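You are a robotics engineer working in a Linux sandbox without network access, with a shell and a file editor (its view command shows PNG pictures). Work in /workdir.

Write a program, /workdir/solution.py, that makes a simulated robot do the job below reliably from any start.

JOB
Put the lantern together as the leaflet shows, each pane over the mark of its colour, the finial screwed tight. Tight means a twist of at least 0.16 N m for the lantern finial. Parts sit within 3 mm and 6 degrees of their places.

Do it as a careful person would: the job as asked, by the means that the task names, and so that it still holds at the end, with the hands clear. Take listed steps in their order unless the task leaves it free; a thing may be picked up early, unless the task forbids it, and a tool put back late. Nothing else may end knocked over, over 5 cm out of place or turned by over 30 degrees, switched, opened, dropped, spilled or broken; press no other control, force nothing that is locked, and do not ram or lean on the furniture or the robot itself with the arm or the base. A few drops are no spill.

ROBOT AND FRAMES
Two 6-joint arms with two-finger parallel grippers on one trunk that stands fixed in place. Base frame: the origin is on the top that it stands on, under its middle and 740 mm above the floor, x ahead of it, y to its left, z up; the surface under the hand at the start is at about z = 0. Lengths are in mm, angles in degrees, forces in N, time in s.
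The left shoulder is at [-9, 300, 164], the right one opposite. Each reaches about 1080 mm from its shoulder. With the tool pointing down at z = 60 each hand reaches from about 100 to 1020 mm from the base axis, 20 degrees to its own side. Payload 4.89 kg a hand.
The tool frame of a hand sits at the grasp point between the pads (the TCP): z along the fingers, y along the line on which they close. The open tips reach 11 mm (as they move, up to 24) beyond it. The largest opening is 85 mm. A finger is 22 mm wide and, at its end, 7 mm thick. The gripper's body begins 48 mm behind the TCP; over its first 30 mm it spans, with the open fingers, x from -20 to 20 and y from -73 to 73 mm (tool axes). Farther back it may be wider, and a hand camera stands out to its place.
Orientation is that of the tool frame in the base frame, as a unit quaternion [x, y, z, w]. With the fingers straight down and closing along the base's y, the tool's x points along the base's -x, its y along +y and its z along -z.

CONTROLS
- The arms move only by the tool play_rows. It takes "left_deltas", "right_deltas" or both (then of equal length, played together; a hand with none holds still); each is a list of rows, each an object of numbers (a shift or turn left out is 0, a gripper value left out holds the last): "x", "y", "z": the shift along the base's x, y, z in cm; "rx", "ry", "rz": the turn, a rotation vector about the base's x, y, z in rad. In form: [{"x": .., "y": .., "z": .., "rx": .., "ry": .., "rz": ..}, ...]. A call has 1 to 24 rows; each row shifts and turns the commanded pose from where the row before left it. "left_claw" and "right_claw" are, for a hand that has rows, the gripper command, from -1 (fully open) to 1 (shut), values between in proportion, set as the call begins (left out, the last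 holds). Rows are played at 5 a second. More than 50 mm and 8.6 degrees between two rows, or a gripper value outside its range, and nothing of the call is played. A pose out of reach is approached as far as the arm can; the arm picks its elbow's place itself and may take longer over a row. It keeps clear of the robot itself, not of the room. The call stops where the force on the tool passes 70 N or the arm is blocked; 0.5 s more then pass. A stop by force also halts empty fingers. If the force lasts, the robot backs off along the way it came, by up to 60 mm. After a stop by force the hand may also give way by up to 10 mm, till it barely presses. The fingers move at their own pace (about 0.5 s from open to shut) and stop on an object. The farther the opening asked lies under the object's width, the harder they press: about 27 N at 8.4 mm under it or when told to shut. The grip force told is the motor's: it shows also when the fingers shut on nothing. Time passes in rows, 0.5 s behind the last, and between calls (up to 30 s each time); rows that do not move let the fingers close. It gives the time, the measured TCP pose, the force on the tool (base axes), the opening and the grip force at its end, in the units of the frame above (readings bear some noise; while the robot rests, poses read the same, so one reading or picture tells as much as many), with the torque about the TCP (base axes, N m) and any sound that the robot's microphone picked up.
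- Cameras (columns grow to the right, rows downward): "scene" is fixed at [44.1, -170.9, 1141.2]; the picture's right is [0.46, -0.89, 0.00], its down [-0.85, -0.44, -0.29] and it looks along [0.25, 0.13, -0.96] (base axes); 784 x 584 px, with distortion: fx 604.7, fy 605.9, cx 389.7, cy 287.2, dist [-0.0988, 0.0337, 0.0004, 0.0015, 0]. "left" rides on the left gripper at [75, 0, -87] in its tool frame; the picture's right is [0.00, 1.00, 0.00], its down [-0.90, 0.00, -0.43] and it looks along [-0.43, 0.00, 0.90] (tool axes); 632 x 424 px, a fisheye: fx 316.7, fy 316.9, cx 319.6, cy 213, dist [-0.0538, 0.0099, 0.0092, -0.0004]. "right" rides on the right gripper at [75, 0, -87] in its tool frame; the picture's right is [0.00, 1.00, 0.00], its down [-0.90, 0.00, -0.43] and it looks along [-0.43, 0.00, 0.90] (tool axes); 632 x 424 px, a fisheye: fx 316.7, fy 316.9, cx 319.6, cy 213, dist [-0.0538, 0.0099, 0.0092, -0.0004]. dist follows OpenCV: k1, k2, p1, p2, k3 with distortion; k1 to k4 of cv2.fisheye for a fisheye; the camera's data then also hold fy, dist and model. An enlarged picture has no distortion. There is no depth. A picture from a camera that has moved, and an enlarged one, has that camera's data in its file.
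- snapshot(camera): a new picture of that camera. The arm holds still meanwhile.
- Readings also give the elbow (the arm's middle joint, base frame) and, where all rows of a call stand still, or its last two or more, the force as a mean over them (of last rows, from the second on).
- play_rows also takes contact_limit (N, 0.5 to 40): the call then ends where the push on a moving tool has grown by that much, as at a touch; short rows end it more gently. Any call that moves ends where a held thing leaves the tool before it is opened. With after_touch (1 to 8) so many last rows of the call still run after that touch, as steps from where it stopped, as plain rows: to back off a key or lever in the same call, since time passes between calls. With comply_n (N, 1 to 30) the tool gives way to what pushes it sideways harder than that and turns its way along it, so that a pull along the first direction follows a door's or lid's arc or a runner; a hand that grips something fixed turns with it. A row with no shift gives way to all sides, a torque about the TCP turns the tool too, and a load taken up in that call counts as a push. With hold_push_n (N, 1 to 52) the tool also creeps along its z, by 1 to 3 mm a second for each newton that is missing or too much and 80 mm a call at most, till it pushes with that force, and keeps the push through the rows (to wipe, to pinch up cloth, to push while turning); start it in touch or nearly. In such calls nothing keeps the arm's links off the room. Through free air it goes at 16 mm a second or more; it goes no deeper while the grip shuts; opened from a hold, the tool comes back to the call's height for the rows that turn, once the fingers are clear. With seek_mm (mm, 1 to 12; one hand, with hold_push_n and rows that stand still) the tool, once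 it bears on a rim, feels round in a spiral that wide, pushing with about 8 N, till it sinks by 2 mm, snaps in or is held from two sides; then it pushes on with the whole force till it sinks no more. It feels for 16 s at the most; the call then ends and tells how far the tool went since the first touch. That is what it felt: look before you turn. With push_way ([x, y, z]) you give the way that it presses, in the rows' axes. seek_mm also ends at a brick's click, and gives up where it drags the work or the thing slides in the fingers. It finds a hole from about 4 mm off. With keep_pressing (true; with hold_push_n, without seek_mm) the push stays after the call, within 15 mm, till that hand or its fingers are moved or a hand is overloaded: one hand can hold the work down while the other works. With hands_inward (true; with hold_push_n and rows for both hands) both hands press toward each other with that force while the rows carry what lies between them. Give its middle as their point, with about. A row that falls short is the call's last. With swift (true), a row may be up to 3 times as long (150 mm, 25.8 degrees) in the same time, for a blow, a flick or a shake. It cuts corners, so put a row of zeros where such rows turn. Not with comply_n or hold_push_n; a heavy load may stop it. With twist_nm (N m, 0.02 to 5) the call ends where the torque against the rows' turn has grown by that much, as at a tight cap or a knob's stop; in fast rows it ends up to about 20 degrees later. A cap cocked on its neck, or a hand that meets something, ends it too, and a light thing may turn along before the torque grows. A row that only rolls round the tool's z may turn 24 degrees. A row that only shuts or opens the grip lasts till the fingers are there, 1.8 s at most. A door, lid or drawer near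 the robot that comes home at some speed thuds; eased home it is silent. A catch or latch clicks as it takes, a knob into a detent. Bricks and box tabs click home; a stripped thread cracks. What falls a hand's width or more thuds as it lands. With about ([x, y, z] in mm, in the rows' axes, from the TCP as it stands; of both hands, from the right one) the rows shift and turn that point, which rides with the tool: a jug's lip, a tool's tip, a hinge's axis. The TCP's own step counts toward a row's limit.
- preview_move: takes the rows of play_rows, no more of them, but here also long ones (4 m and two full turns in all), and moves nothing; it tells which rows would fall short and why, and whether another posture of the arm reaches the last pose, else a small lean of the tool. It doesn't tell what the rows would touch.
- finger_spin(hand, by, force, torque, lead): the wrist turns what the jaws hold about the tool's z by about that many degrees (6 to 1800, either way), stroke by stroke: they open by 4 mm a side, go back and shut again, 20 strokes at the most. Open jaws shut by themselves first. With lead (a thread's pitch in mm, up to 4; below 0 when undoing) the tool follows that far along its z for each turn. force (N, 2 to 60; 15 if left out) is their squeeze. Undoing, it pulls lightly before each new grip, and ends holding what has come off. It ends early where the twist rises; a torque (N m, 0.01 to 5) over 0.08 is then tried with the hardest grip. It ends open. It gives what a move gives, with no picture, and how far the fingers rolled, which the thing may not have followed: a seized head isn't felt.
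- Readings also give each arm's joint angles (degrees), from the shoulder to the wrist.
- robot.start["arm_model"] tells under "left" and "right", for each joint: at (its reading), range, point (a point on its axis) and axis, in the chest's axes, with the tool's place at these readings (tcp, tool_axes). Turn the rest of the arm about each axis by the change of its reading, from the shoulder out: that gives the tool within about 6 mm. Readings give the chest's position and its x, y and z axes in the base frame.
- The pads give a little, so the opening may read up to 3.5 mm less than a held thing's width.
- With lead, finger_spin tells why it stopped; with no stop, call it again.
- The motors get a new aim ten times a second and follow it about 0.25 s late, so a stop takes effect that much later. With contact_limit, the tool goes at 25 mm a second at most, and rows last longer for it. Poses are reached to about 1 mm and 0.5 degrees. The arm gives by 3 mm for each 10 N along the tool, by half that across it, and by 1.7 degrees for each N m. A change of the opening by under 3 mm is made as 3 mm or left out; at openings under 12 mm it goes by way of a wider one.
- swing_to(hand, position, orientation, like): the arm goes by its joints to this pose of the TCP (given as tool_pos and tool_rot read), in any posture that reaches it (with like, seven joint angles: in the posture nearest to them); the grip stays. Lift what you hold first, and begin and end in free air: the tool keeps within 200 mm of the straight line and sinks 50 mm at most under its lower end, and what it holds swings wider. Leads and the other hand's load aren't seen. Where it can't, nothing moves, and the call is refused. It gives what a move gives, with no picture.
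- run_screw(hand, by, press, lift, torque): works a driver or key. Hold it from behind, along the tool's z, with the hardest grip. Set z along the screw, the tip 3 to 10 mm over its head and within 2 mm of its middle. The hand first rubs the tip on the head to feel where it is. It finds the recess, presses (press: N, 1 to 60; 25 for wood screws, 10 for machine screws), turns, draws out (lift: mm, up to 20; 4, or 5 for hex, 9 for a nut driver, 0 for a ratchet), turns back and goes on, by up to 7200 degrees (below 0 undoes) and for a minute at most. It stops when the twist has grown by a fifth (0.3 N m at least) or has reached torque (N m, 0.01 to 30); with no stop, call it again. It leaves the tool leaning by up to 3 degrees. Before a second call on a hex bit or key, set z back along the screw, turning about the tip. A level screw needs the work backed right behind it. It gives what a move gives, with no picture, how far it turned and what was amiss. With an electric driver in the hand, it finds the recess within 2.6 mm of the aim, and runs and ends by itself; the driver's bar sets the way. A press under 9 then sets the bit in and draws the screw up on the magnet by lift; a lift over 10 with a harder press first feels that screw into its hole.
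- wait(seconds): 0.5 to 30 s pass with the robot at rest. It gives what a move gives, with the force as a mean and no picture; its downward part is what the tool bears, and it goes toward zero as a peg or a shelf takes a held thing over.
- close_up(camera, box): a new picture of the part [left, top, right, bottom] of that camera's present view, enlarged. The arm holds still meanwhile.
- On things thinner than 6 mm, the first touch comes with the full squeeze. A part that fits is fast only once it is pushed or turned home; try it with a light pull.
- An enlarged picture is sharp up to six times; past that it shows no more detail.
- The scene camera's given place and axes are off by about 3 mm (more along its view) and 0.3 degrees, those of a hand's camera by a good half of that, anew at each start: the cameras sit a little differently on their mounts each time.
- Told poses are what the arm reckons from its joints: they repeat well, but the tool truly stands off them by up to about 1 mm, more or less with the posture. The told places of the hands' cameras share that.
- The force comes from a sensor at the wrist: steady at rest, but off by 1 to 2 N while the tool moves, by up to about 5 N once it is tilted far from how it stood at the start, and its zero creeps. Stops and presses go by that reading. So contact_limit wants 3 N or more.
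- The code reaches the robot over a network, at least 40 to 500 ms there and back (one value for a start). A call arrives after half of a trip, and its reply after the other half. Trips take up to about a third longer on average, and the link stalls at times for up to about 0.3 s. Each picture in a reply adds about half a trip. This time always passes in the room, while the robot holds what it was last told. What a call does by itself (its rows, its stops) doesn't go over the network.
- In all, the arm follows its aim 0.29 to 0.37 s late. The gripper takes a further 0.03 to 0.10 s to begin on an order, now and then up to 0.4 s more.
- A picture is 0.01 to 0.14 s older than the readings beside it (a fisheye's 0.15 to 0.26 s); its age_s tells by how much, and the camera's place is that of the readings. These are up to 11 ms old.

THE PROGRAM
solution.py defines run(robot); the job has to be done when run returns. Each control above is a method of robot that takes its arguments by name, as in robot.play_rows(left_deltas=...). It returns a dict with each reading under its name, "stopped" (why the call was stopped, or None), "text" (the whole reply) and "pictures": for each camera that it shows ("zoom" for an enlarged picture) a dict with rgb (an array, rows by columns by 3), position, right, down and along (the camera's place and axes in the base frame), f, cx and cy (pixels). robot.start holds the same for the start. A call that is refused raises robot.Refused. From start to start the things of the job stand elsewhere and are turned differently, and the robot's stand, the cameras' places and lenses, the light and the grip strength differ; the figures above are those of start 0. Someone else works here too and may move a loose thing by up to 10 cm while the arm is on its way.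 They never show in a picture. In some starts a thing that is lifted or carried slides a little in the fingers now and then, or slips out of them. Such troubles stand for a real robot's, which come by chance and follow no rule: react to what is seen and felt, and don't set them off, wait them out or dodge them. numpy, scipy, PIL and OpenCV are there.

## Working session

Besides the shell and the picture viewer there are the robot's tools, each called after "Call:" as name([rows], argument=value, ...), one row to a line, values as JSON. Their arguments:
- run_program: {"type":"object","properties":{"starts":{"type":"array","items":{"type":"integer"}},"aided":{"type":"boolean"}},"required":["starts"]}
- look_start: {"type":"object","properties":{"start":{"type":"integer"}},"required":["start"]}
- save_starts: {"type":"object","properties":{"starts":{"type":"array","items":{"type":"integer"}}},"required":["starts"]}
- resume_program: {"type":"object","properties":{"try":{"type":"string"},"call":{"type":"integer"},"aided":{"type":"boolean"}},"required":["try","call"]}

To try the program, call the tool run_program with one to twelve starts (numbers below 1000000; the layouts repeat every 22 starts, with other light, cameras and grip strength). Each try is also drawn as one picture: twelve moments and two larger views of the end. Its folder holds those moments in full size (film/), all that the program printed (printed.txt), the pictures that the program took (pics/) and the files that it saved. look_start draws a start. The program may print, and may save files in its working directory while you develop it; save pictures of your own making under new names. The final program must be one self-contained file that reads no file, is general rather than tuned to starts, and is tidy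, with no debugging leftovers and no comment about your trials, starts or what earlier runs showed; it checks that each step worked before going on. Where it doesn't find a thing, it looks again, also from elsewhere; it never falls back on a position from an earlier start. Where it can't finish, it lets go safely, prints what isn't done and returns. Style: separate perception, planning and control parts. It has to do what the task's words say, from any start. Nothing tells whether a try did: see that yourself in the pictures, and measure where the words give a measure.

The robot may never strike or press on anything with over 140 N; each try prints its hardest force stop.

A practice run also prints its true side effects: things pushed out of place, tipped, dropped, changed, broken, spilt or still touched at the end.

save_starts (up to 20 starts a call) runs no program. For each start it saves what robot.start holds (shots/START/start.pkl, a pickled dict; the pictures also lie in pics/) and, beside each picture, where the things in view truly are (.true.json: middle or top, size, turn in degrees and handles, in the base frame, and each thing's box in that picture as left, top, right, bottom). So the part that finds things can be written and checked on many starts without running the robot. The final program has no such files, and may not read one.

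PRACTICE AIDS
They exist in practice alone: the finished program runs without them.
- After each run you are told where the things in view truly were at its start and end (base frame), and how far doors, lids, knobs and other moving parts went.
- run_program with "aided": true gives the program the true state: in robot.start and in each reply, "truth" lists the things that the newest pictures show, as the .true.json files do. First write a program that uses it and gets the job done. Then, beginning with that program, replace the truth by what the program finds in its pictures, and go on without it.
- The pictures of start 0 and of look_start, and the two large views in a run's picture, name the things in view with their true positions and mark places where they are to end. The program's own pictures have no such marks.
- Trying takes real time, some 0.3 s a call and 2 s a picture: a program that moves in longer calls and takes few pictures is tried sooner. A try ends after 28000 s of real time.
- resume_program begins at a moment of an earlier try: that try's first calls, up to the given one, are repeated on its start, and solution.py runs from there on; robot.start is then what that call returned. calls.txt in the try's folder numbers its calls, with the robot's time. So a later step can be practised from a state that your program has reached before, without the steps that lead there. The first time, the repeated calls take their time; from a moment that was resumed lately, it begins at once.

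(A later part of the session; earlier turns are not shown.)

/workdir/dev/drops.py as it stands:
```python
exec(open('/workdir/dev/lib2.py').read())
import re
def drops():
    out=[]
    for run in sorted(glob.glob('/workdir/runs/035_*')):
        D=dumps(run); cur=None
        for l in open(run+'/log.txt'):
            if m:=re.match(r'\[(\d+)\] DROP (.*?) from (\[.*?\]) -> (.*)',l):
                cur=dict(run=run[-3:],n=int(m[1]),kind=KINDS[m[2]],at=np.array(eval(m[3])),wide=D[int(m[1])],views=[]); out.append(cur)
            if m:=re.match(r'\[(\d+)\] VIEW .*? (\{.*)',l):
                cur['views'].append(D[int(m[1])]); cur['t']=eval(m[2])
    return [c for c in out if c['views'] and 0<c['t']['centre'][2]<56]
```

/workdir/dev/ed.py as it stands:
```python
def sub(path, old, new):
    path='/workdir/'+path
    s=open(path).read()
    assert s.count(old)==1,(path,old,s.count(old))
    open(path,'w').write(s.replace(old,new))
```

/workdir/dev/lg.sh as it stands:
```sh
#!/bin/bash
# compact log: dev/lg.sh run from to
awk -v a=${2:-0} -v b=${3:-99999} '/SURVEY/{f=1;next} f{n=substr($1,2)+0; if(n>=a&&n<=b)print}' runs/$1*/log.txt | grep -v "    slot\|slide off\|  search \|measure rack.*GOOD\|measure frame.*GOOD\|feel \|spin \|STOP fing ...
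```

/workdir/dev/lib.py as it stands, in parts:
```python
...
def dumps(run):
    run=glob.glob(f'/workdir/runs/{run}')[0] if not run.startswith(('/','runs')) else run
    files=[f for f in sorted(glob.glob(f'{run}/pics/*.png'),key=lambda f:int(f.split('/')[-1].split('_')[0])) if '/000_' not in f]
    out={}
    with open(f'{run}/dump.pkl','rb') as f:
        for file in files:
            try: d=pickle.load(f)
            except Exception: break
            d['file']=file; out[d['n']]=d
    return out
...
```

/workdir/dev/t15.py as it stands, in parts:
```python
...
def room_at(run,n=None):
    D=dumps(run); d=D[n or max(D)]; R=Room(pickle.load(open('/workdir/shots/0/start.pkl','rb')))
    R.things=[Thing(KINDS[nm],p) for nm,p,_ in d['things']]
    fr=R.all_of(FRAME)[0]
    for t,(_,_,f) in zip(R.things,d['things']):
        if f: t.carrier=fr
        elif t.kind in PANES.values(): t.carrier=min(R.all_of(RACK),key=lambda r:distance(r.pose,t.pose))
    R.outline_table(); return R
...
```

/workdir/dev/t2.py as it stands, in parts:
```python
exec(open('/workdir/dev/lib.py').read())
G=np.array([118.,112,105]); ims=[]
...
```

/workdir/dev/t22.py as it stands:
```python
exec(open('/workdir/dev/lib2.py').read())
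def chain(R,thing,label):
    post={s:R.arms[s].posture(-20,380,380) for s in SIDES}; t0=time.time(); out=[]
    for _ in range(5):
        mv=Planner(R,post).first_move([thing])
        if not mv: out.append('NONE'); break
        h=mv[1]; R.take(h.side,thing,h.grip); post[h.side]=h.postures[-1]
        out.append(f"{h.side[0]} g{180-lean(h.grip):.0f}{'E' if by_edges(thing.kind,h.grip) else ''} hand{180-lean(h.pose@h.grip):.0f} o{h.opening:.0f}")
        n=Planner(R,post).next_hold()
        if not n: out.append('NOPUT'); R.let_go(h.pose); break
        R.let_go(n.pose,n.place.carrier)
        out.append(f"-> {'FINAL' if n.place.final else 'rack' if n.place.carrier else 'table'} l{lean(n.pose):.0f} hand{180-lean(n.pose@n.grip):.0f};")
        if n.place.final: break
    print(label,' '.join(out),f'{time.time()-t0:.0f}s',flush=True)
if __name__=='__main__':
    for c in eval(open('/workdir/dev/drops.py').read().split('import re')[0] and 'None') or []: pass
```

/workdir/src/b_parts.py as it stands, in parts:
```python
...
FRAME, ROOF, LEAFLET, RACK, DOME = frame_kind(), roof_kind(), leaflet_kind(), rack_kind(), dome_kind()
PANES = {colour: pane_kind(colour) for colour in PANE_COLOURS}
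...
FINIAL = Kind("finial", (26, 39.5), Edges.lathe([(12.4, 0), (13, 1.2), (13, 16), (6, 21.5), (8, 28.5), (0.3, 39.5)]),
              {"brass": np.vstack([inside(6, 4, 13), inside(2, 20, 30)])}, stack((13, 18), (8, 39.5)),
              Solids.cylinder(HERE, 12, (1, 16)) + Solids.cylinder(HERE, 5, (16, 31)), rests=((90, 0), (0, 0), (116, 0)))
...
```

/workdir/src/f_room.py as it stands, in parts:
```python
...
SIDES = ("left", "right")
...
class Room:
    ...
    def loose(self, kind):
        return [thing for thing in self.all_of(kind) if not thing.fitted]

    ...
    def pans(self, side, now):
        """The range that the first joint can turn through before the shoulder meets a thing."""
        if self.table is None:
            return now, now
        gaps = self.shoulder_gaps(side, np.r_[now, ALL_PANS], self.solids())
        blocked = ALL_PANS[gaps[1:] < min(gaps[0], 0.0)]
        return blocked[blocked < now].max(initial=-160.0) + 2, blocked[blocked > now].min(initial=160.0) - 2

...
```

Call:
run_program(starts=[296,293,303,304,306,287], aided=true)

```text
start 296: the program ran to its end; ended at 1746 s after 501 calls; force stops 0; side effects: none; picture: runs/038_start296/film.png
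truly, at the start (base frame, mm): lantern frame middle [218.0, 208.0, 58.0], turned 55.0 degrees; lantern pane middle [224.0, -7.0, 58.0], turned -6.0 degrees; lantern pane middle [275.0, 401.0, 58.0], turned 0.0 degrees; lantern roof middle [200.0, 649.0, 61.0], turned 7.0 degrees; lantern pane middle [275.0, 353.0, 58.0], turned 0.0 degrees; lantern pane middle [229.0, 40.0, 58.0], turned -6.0 degrees; lantern candle middle [510.0, -313.0, 36.0], turned 9.0 degrees; lantern pane middle [275.0, 449.0, 58.0], turned 0.0 degrees; lantern pane middle [219.0, -55.0, 58.0], turned -6.0 degrees; lantern pane middle [275.0, 497.0, 58.0], turned 0.0 degrees; candle cup middle [499.0, -39.0, 15.0], turned 178.0 degrees; lantern dome middle [417.0, -226.0, 17.0], turned -39.0 degrees; lantern pane middle [215.0, -103.0, 58.0], turned -6.0 degrees; lantern finial middle [412.0, 8.0, 13.0], turned -43.0 degrees; pane holder middle [275.0, 425.0, 14.0], turned -90.0 degrees; leaflet middle [578.0, 296.0, 133.0], turned -104.0 degrees
truly, at the end (base frame, mm): lantern frame middle [312.0, 203.0, 58.0], turned 56.0 degrees; lantern pane middle [260.0, 237.0, 70.0], turned -124.0 degrees; lantern pane middle [275.0, 401.0, 58.0], turned 0.0 degrees; lantern roof middle [312.0, 203.0, 168.0], turned -79.0 degrees; lantern pane middle [364.0, 169.0, 70.0], turned -124.0 degrees; lantern pane middle [229.0, 40.0, 58.0], turned -6.0 degrees; lantern candle middle [312.0, 203.0, 65.0], turned -45.0 degrees; lantern pane middle [275.0, 449.0, 58.0], turned 0.0 degrees; lantern pane middle [151.0, -47.0, 27.0], turned 174.0 degrees; lantern pane middle [275.0, 497.0, 58.0], turned 0.0 degrees; candle cup middle [311.0, 203.0, 39.0], turned -151.0 degrees; lantern dome middle [311.0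, 203.0, 199.0], turned -34.0 degrees; lantern pane middle [215.0, -103.0, 58.0], turned -6.0 degrees; lantern finial middle [312.0, 203.0, 235.0], turned 106.0 degrees; leaflet middle [578.0, 296.0, 133.0], turned -104.0 degrees; pane holder middle [275.0, 425.0, 14.0], turned -90.0 degrees
cup: it slipped out of the fingers

start 293: the program ran to its end; ended at 8266 s after 2475 calls; force stops 0; side effects: none; picture: runs/038_start293/film.png
truly, at the start (base frame, mm): lantern frame middle [243.0, 174.0, 58.0], turned -86.0 degrees; lantern pane middle [280.0, 3.0, 58.0], turned -3.0 degrees; lantern pane middle [187.0, 360.0, 58.0], turned -16.0 degrees; lantern roof middle [193.0, 654.0, 61.0], turned 84.0 degrees; lantern pane middle [174.0, 313.0, 58.0], turned -16.0 degrees; lantern pane middle [282.0, 51.0, 58.0], turned -3.0 degrees; lantern candle middle [324.0, -238.0, 36.0], turned 141.0 degrees; lantern pane middle [200.0, 406.0, 58.0], turned -16.0 degrees; lantern pane middle [278.0, -45.0, 58.0], turned -3.0 degrees; lantern pane middle [213.0, 452.0, 58.0], turned -16.0 degrees; candle cup middle [489.0, -9.0, 15.0], turned -163.0 degrees; lantern dome middle [416.0, -206.0, 17.0], turned 170.0 degrees; lantern pane middle [275.0, -93.0, 58.0], turned -3.0 degrees; lantern finial middle [85.0, -2.0, 13.0], turned -136.0 degrees; pane holder middle [194.0, 383.0, 14.0], turned -106.0 degrees; pane holder middle [279.0, -21.0, 14.0], turned -93.0 degrees
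truly, at the end (base frame, mm): lantern frame middle [243.0, 174.0, 58.0], turned -86.0 degrees; lantern pane middle [304.0, 178.0, 70.0], turned 94.0 degrees; lantern pane middle [187.0, 360.0, 58.0], turned -16.0 degrees; lantern roof middle [193.0, 654.0, 61.0], turned 84.0 degrees; lantern pane middle [282.0, 51.0, 58.0], turned -3.0 degrees; lantern candle middle [243.0, 174.0, 65.0], turned 126.0 degrees; lantern pane middle [200.0, 406.0, 58.0], turned -16.0 degrees; lantern pane middle [277.0, -50.0, 57.0], turned -3.0 degrees; lantern pane middle [213.0, 452.0, 58.0], turned -16.0 degrees; candle cup middle [243.0, 174.0, 39.0], turned -171.0 degrees; lantern dome middle [430.0, -61.0, 17.0], turned 173.0 degrees; lantern pane middle [275.0, -93.0, 58.0], turned -3.0 degrees; lantern finial middle [87.0, -4.0, 13.0], turned -33.0 degrees; leaflet middle [530.0, 323.0, 133.0], turned -93.0 degrees
e taken where it was
dome: it could not be taken where it was
dome: it could not be taken where it was
dome: it could not be taken where it was
dome: it could not be taken where it was
dome: it could not be taken where it was
dome: it could not be taken where it was
dome: it could not be taken where it was
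dome: it could not be taken where it was
dome: it could not be taken where it was
dome: it could not be taken where it was
dome: it could not be taken where it was
dome: it could not be taken where it was
dome: it could not be taken where it was
dome: it could not be taken where it was
dome: it could not be taken where it was
dome: it could not be taken where it was
dome: it could not be taken where it was
dome: it could not be taken where it was
dome: it could not be taken where it was
dome: it could not be taken where it was
dome: it could not be taken where it was
dome: it could not be taken where it was
dome: it could not be taken where it was
dome: it could not be taken where it was
dome: it could not be taken where it was
dome: it could not be taken where it was
dome: it could not be taken where it was
dome: it could not be taken where it was
dome: it could not be taken where it was
finial: it could not be taken where it was
finial: it could not be taken where it was
finial: it could not be taken where it was
finial: it could not be taken where it was
finial: it could not be taken where it was
finial: it could not be taken where it was
finial: it could not be taken where it was
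finial: it could not be taken where it was
finial: it could not be taken where it was
finial: it could not be taken where it was
finial: it could not be taken where it was
finial: it could not be taken where it was
finial: it could not be taken where it was
finial: it could not be taken where it was
finial: it could not be taken where it was
finial: it could not be taken where it was
finial: it could not be taken where it was
finial: it could not be taken where it was
finial: it could not be taken where it was
finial: it could not be taken where it was
finial: it could not be taken where it was
finial: it could not be taken where it was
finial: it could not be taken where it was
finial: it could not be taken where it was
finial: it could not be taken where it was
finial: it could not be taken where it was
finial: it could not be taken where it was
finial: it could not be taken where it was
finial: it could not be taken where it was
finial: it could not be taken where it was

start 303: the program ran to its end; ended at 1929 s after 531 calls; force stops 0; side effects: none; picture: runs/038_start303/film.png
truly, at the start (base frame, mm): lantern frame middle [356.0, 42.0, 58.0], turned -104.0 degrees; lantern pane middle [169.0, -168.0, 58.0], turned 33.0 degrees; lantern pane middle [267.0, 260.0, 58.0], turned -20.0 degrees; lantern roof middle [360.0, 551.0, 61.0], turned -178.0 degrees; lantern pane middle [251.0, 215.0, 58.0], turned -20.0 degrees; lantern pane middle [143.0, -128.0, 58.0], turned 33.0 degrees; lantern candle middle [327.0, -257.0, 36.0], turned -23.0 degrees; lantern pane middle [283.0, 305.0, 58.0], turned -20.0 degrees; lantern pane middle [195.0, -209.0, 58.0], turned 33.0 degrees; lantern pane middle [299.0, 351.0, 58.0], turned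 -20.0 degrees; candle cup middle [196.0, -355.0, 15.0], turned 158.0 degrees; lantern dome middle [355.0, -461.0, 17.0], turned 172.0 degrees; lantern pane middle [221.0, -249.0, 58.0], turned 33.0 degrees; lantern finial middle [334.0, -345.0, 13.0], turned -37.0 degrees; leaflet middle [574.0, -59.0, 133.0], turned -92.0 degrees
truly, at the end (base frame, mm): lantern frame middle [356.0, 42.0, 58.0], turned -104.0 degrees; lantern pane middle [415.0, 27.0, 70.0], turned 76.0 degrees; lantern pane middle [267.0, 260.0, 58.0], turned -19.0 degrees; lantern roof middle [356.0, 42.0, 168.0], turned 121.0 degrees; lantern pane middle [295.0, 57.0, 70.0], turned -104.0 degrees; lantern pane middle [143.0, -128.0, 58.0], turned 33.0 degrees; lantern candle middle [356.0, 42.0, 65.0], turned 125.0 degrees; lantern pane middle [283.0, 305.0, 58.0], turned -19.0 degrees; lantern pane middle [195.0, -209.0, 58.0], turned 33.0 degrees; lantern pane middle [299.0, 351.0, 58.0], turned -19.0 degrees; candle cup middle [356.0, 42.0, 39.0], turned 170.0 degrees; lantern dome middle [356.0, 43.0, 199.0], turned -63.0 degrees; lantern pane middle [221.0, -249.0, 58.0], turned 33.0 degrees; lantern finial middle [356.0, 42.0, 235.0], turned -174.0 degrees; pane holder middle [275.0, 283.0, 14.0], turned -109.0 degrees
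finial: the finial is not where it was

start 304: the program ran to its end; ended at 2046 s after 580 calls; force stops 0; side effects: none; picture: runs/038_start304/film.png
truly, at the start (base frame, mm): lantern frame middle [324.0, -61.0, 58.0], turned 23.0 degrees; lantern pane middle [264.0, -255.0, 58.0], turned 8.0 degrees; lantern pane middle [369.0, 146.0, 58.0], turned -29.0 degrees; lantern roof middle [319.0, 423.0, 61.0], turned 76.0 degrees; lantern pane middle [346.0, 104.0, 58.0], turned -29.0 degrees; lantern pane middle [257.0, -208.0, 58.0], turned 8.0 degrees; lantern candle middle [279.0, -425.0, 36.0], turned -174.0 degrees; lantern pane middle [392.0, 188.0, 58.0], turned -29.0 degrees; lantern pane middle [270.0, -303.0, 58.0], turned 8.0 degrees; lantern pane middle [416.0, 230.0, 58.0], turned -29.0 degrees; candle cup middle [416.0, -220.0, 15.0], turned -97.0 degrees; lantern dome middle [232.0, -557.0, 17.0], turned -168.0 degrees; lantern pane middle [277.0, -350.0, 58.0], turned 8.0 degrees; lantern finial middle [117.0, -210.0, 13.0], turned 141.0 degrees; leaflet middle [596.0, -156.0, 133.0], turned -86.0 degrees; pane holder middle [381.0, 167.0, 14.0], turned -119.0 degrees
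truly, at the end (base frame, mm): lantern frame middle [324.0, -61.0, 58.0], turned 23.0 degrees; lantern pane middle [300.0, -4.0, 70.0], turned 23.0 degrees; lantern pane middle [369.0, 145.0, 58.0], turned -29.0 degrees; lantern roof middle [324.0, -61.0, 168.0], turned -21.0 degrees; lantern pane middle [349.0, -118.0, 70.0], turned -157.0 degrees; lantern pane middle [257.0, -208.0, 58.0], turned 8.0 degrees; lantern pane middle [393.0, 187.0, 58.0], turned -29.0 degrees; lantern pane middle [270.0, -303.0, 58.0], turned 8.0 degrees; lantern pane middle [417.0, 232.0, 58.0], turned -29.0 degrees; candle cup middle [324.0, -61.0, 39.0], turned -57.0 degrees; lantern dome middle [324.0, -61.0, 199.0], turned 0.0 degrees; lantern pane middle [277.0, -350.0, 58.0], turned 8.0 degrees; lantern finial middle [324.0, -61.0, 235.0], turned -60.0 degrees; leaflet middle [596.0, -156.0, 133.0], turned -86.0 degrees; pane holder middle [267.0, -279.0, 14.0], turned -82.0 degrees
cup: the cup is not where it was
red pane: the fingers did not get down to it
red pane: the fingers did not get down to it
red pane: the fingers did not get down to it
red pane: the fingers did not get down to it
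red pane: it slipped out of the fingers
red pane: the red pane is not where it was

start 306: the program ran to its end; ended at 1604 s after 440 calls; force stops 0; side effects: none; picture: runs/038_start306/film.png
truly, at the start (base frame, mm): lantern frame middle [238.0, 114.0, 58.0], turned 76.0 degrees; lantern pane middle [307.0, -137.0, 58.0], turned 18.0 degrees; lantern pane middle [256.0, 328.0, 58.0], turned 14.0 degrees; lantern roof middle [311.0, 629.0, 61.0], turned -99.0 degrees; lantern pane middle [267.0, 281.0, 58.0], turned 14.0 degrees; lantern pane middle [292.0, -91.0, 58.0], turned 18.0 degrees; lantern candle middle [185.0, -287.0, 36.0], turned -93.0 degrees; lantern pane middle [245.0, 375.0, 58.0], turned 14.0 degrees; lantern pane middle [322.0, -182.0, 58.0], turned 18.0 degrees; lantern pane middle [233.0, 421.0, 58.0], turned 14.0 degrees; candle cup middle [106.0, -255.0, 15.0], turned -161.0 degrees; lantern dome middle [274.0, -377.0, 17.0], turned 142.0 degrees; lantern pane middle [337.0, -228.0, 58.0], turned 18.0 degrees; lantern finial middle [450.0, -117.0, 13.0], turned 177.0 degrees; leaflet middle [625.0, 198.0, 133.0], turned -97.0 degrees; pane holder middle [315.0, -160.0, 14.0], turned -72.0 degrees
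truly, at the end (base frame, mm): lantern frame middle [238.0, 114.0, 58.0], turned 76.0 degrees; lantern pane middle [177.0, 129.0, 70.0], turned 76.0 degrees; lantern pane middle [256.0, 328.0, 58.0], turned 14.0 degrees; lantern roof middle [238.0, 114.0, 168.0], turned -104.0 degrees; lantern pane middle [298.0, 98.0, 70.0], turned 76.0 degrees; lantern pane middle [292.0, -91.0, 58.0], turned 19.0 degrees; lantern pane middle [245.0, 375.0, 58.0], turned 14.0 degrees; lantern pane middle [323.0, -182.0, 58.0], turned 19.0 degrees; lantern pane middle [233.0, 421.0, 58.0], turned 14.0 degrees; candle cup middle [238.0, 115.0, 39.0], turned -168.0 degrees; lantern dome middle [237.0, 114.0, 199.0], turned 161.0 degrees; lantern pane middle [338.0, -227.0, 58.0], turned 18.0 degrees; lantern finial middle [238.0, 114.0, 235.0], turned 65.0 degrees; leaflet middle [625.0, 198.0, 133.0], turned -97.0 degrees; pane holder middle [250.0, 351.0, 14.0], turned -76.0 degrees
finial: stopped in row 9 (right hand): the arm was blocked (forearm on something outside); the commanded pose is now the measured one
finial: stopped in row 9 (right hand): the arm was blocked (forearm on something outside); the commanded pose is now the measured one

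start 287: the program ran to its end; ended at 3984 s after 867 calls; force stops 0; side effects: none; picture: runs/038_start287/film.png
truly, at the start (base frame, mm): lantern frame middle [188.0, -96.0, 58.0], turned 95.0 degrees; lantern pane middle [202.0, -342.0, 58.0], turned -8.0 degrees; lantern pane middle [189.0, 106.0, 58.0], turned 3.0 degrees; lantern roof middle [272.0, 370.0, 61.0], turned 97.0 degrees; lantern pane middle [191.0, 58.0, 58.0], turned 3.0 degrees; lantern pane middle [208.0, -295.0, 58.0], turned -8.0 degrees; lantern candle middle [309.0, -133.0, 36.0], turned -14.0 degrees; lantern pane middle [186.0, 154.0, 58.0], turned 3.0 degrees; lantern pane middle [196.0, -390.0, 58.0], turned -8.0 degrees; lantern pane middle [184.0, 202.0, 58.0], turned 3.0 degrees; candle cup middle [328.0, -290.0, 15.0], turned -146.0 degrees; lantern pane middle [189.0, -437.0, 58.0], turned -8.0 degrees; lantern finial middle [326.0, -610.0, 13.0], turned 41.0 degrees; leaflet middle [549.0, -13.0, 133.0], turned -102.0 degrees
truly, at the end (base frame, mm): lantern frame middle [188.0, -96.0, 58.0], turned 95.0 degrees; lantern pane middle [250.0, -91.0, 70.0], turned 95.0 degrees; lantern pane middle [189.0, 106.0, 58.0], turned 3.0 degrees; lantern roof middle [189.0, -96.0, 168.0], turned 140.0 degrees; lantern pane middle [126.0, -101.0, 70.0], turned -85.0 degrees; lantern pane middle [208.0, -295.0, 58.0], turned -8.0 degrees; lantern candle middle [188.0, -96.0, 65.0], turned 25.0 degrees; lantern pane middle [186.0, 154.0, 58.0], turned 3.0 degrees; lantern pane middle [196.0, -390.0, 58.0], turned -8.0 degrees; lantern pane middle [184.0, 202.0, 58.0], turned 3.0 degrees; candle cup middle [189.0, -95.0, 39.0], turned 166.0 degrees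; lantern dome middle [38.0, -544.0, 17.0], turned 40.0 degrees; lantern pane middle [189.0, -437.0, 58.0], turned -8.0 degrees; lantern finial middle [304.0, -574.0, 10.0], turned -66.0 degrees
e taken where it was
dome: it could not be taken where it was
dome: it could not be taken where it was
dome: it could not be taken where it was
dome: it could not be taken where it was
dome: it could not be taken where it was
dome: it could not be taken where it was
dome: it could not be taken where it was
dome: it could not be taken where it was
dome: it could not be taken where it was
dome: it could not be taken where it was
dome: it could not be taken where it was
dome: it could not be taken where it was
dome: it could not be taken where it was
dome: it could not be taken where it was
dome: it could not be taken where it was
dome: it could not be taken where it was
dome: it could not be taken where it was
dome: it could not be taken where it was
dome: it could not be taken where it was
dome: it could not be taken where it was
dome: it could not be taken where it was
dome: it could not be taken where it was
dome: it could not be taken where it was
dome: it could not be taken where it was
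dome: it could not be taken where it was
dome: it could not be taken where it was
dome: it could not be taken where it was
dome: it could not be taken where it was
dome: it could not be taken where it was
finial: it could not be taken where it was
finial: it could not be taken where it was
finial: it could not be taken where it was
finial: it could not be taken where it was
finial: it could not be taken where it was
finial: it could not be taken where it was
finial: it could not be taken where it was
finial: it could not be taken where it was
finial: it could not be taken where it was
finial: it could not be taken where it was
finial: it could not be taken where it was
finial: it could not be taken where it was
finial: it could not be taken where it was
finial: it could not be taken where it was
finial: it could not be taken where it was
finial: it could not be taken where it was
finial: it could not be taken where it was
finial: it could not be taken where it was
finial: it could not be taken where it was
finial: it could not be taken where it was
finial: it could not be taken where it was
finial: it could not be taken where it was
finial: it could not be taken where it was
finial: it could not be taken where it was
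finial: it could not be taken where it was
finial: it could not be taken where it was
finial: it could not be taken where it was
finial: it could not be taken where it was
finial: it could not be taken where it was
finial: it could not be taken where it was
```

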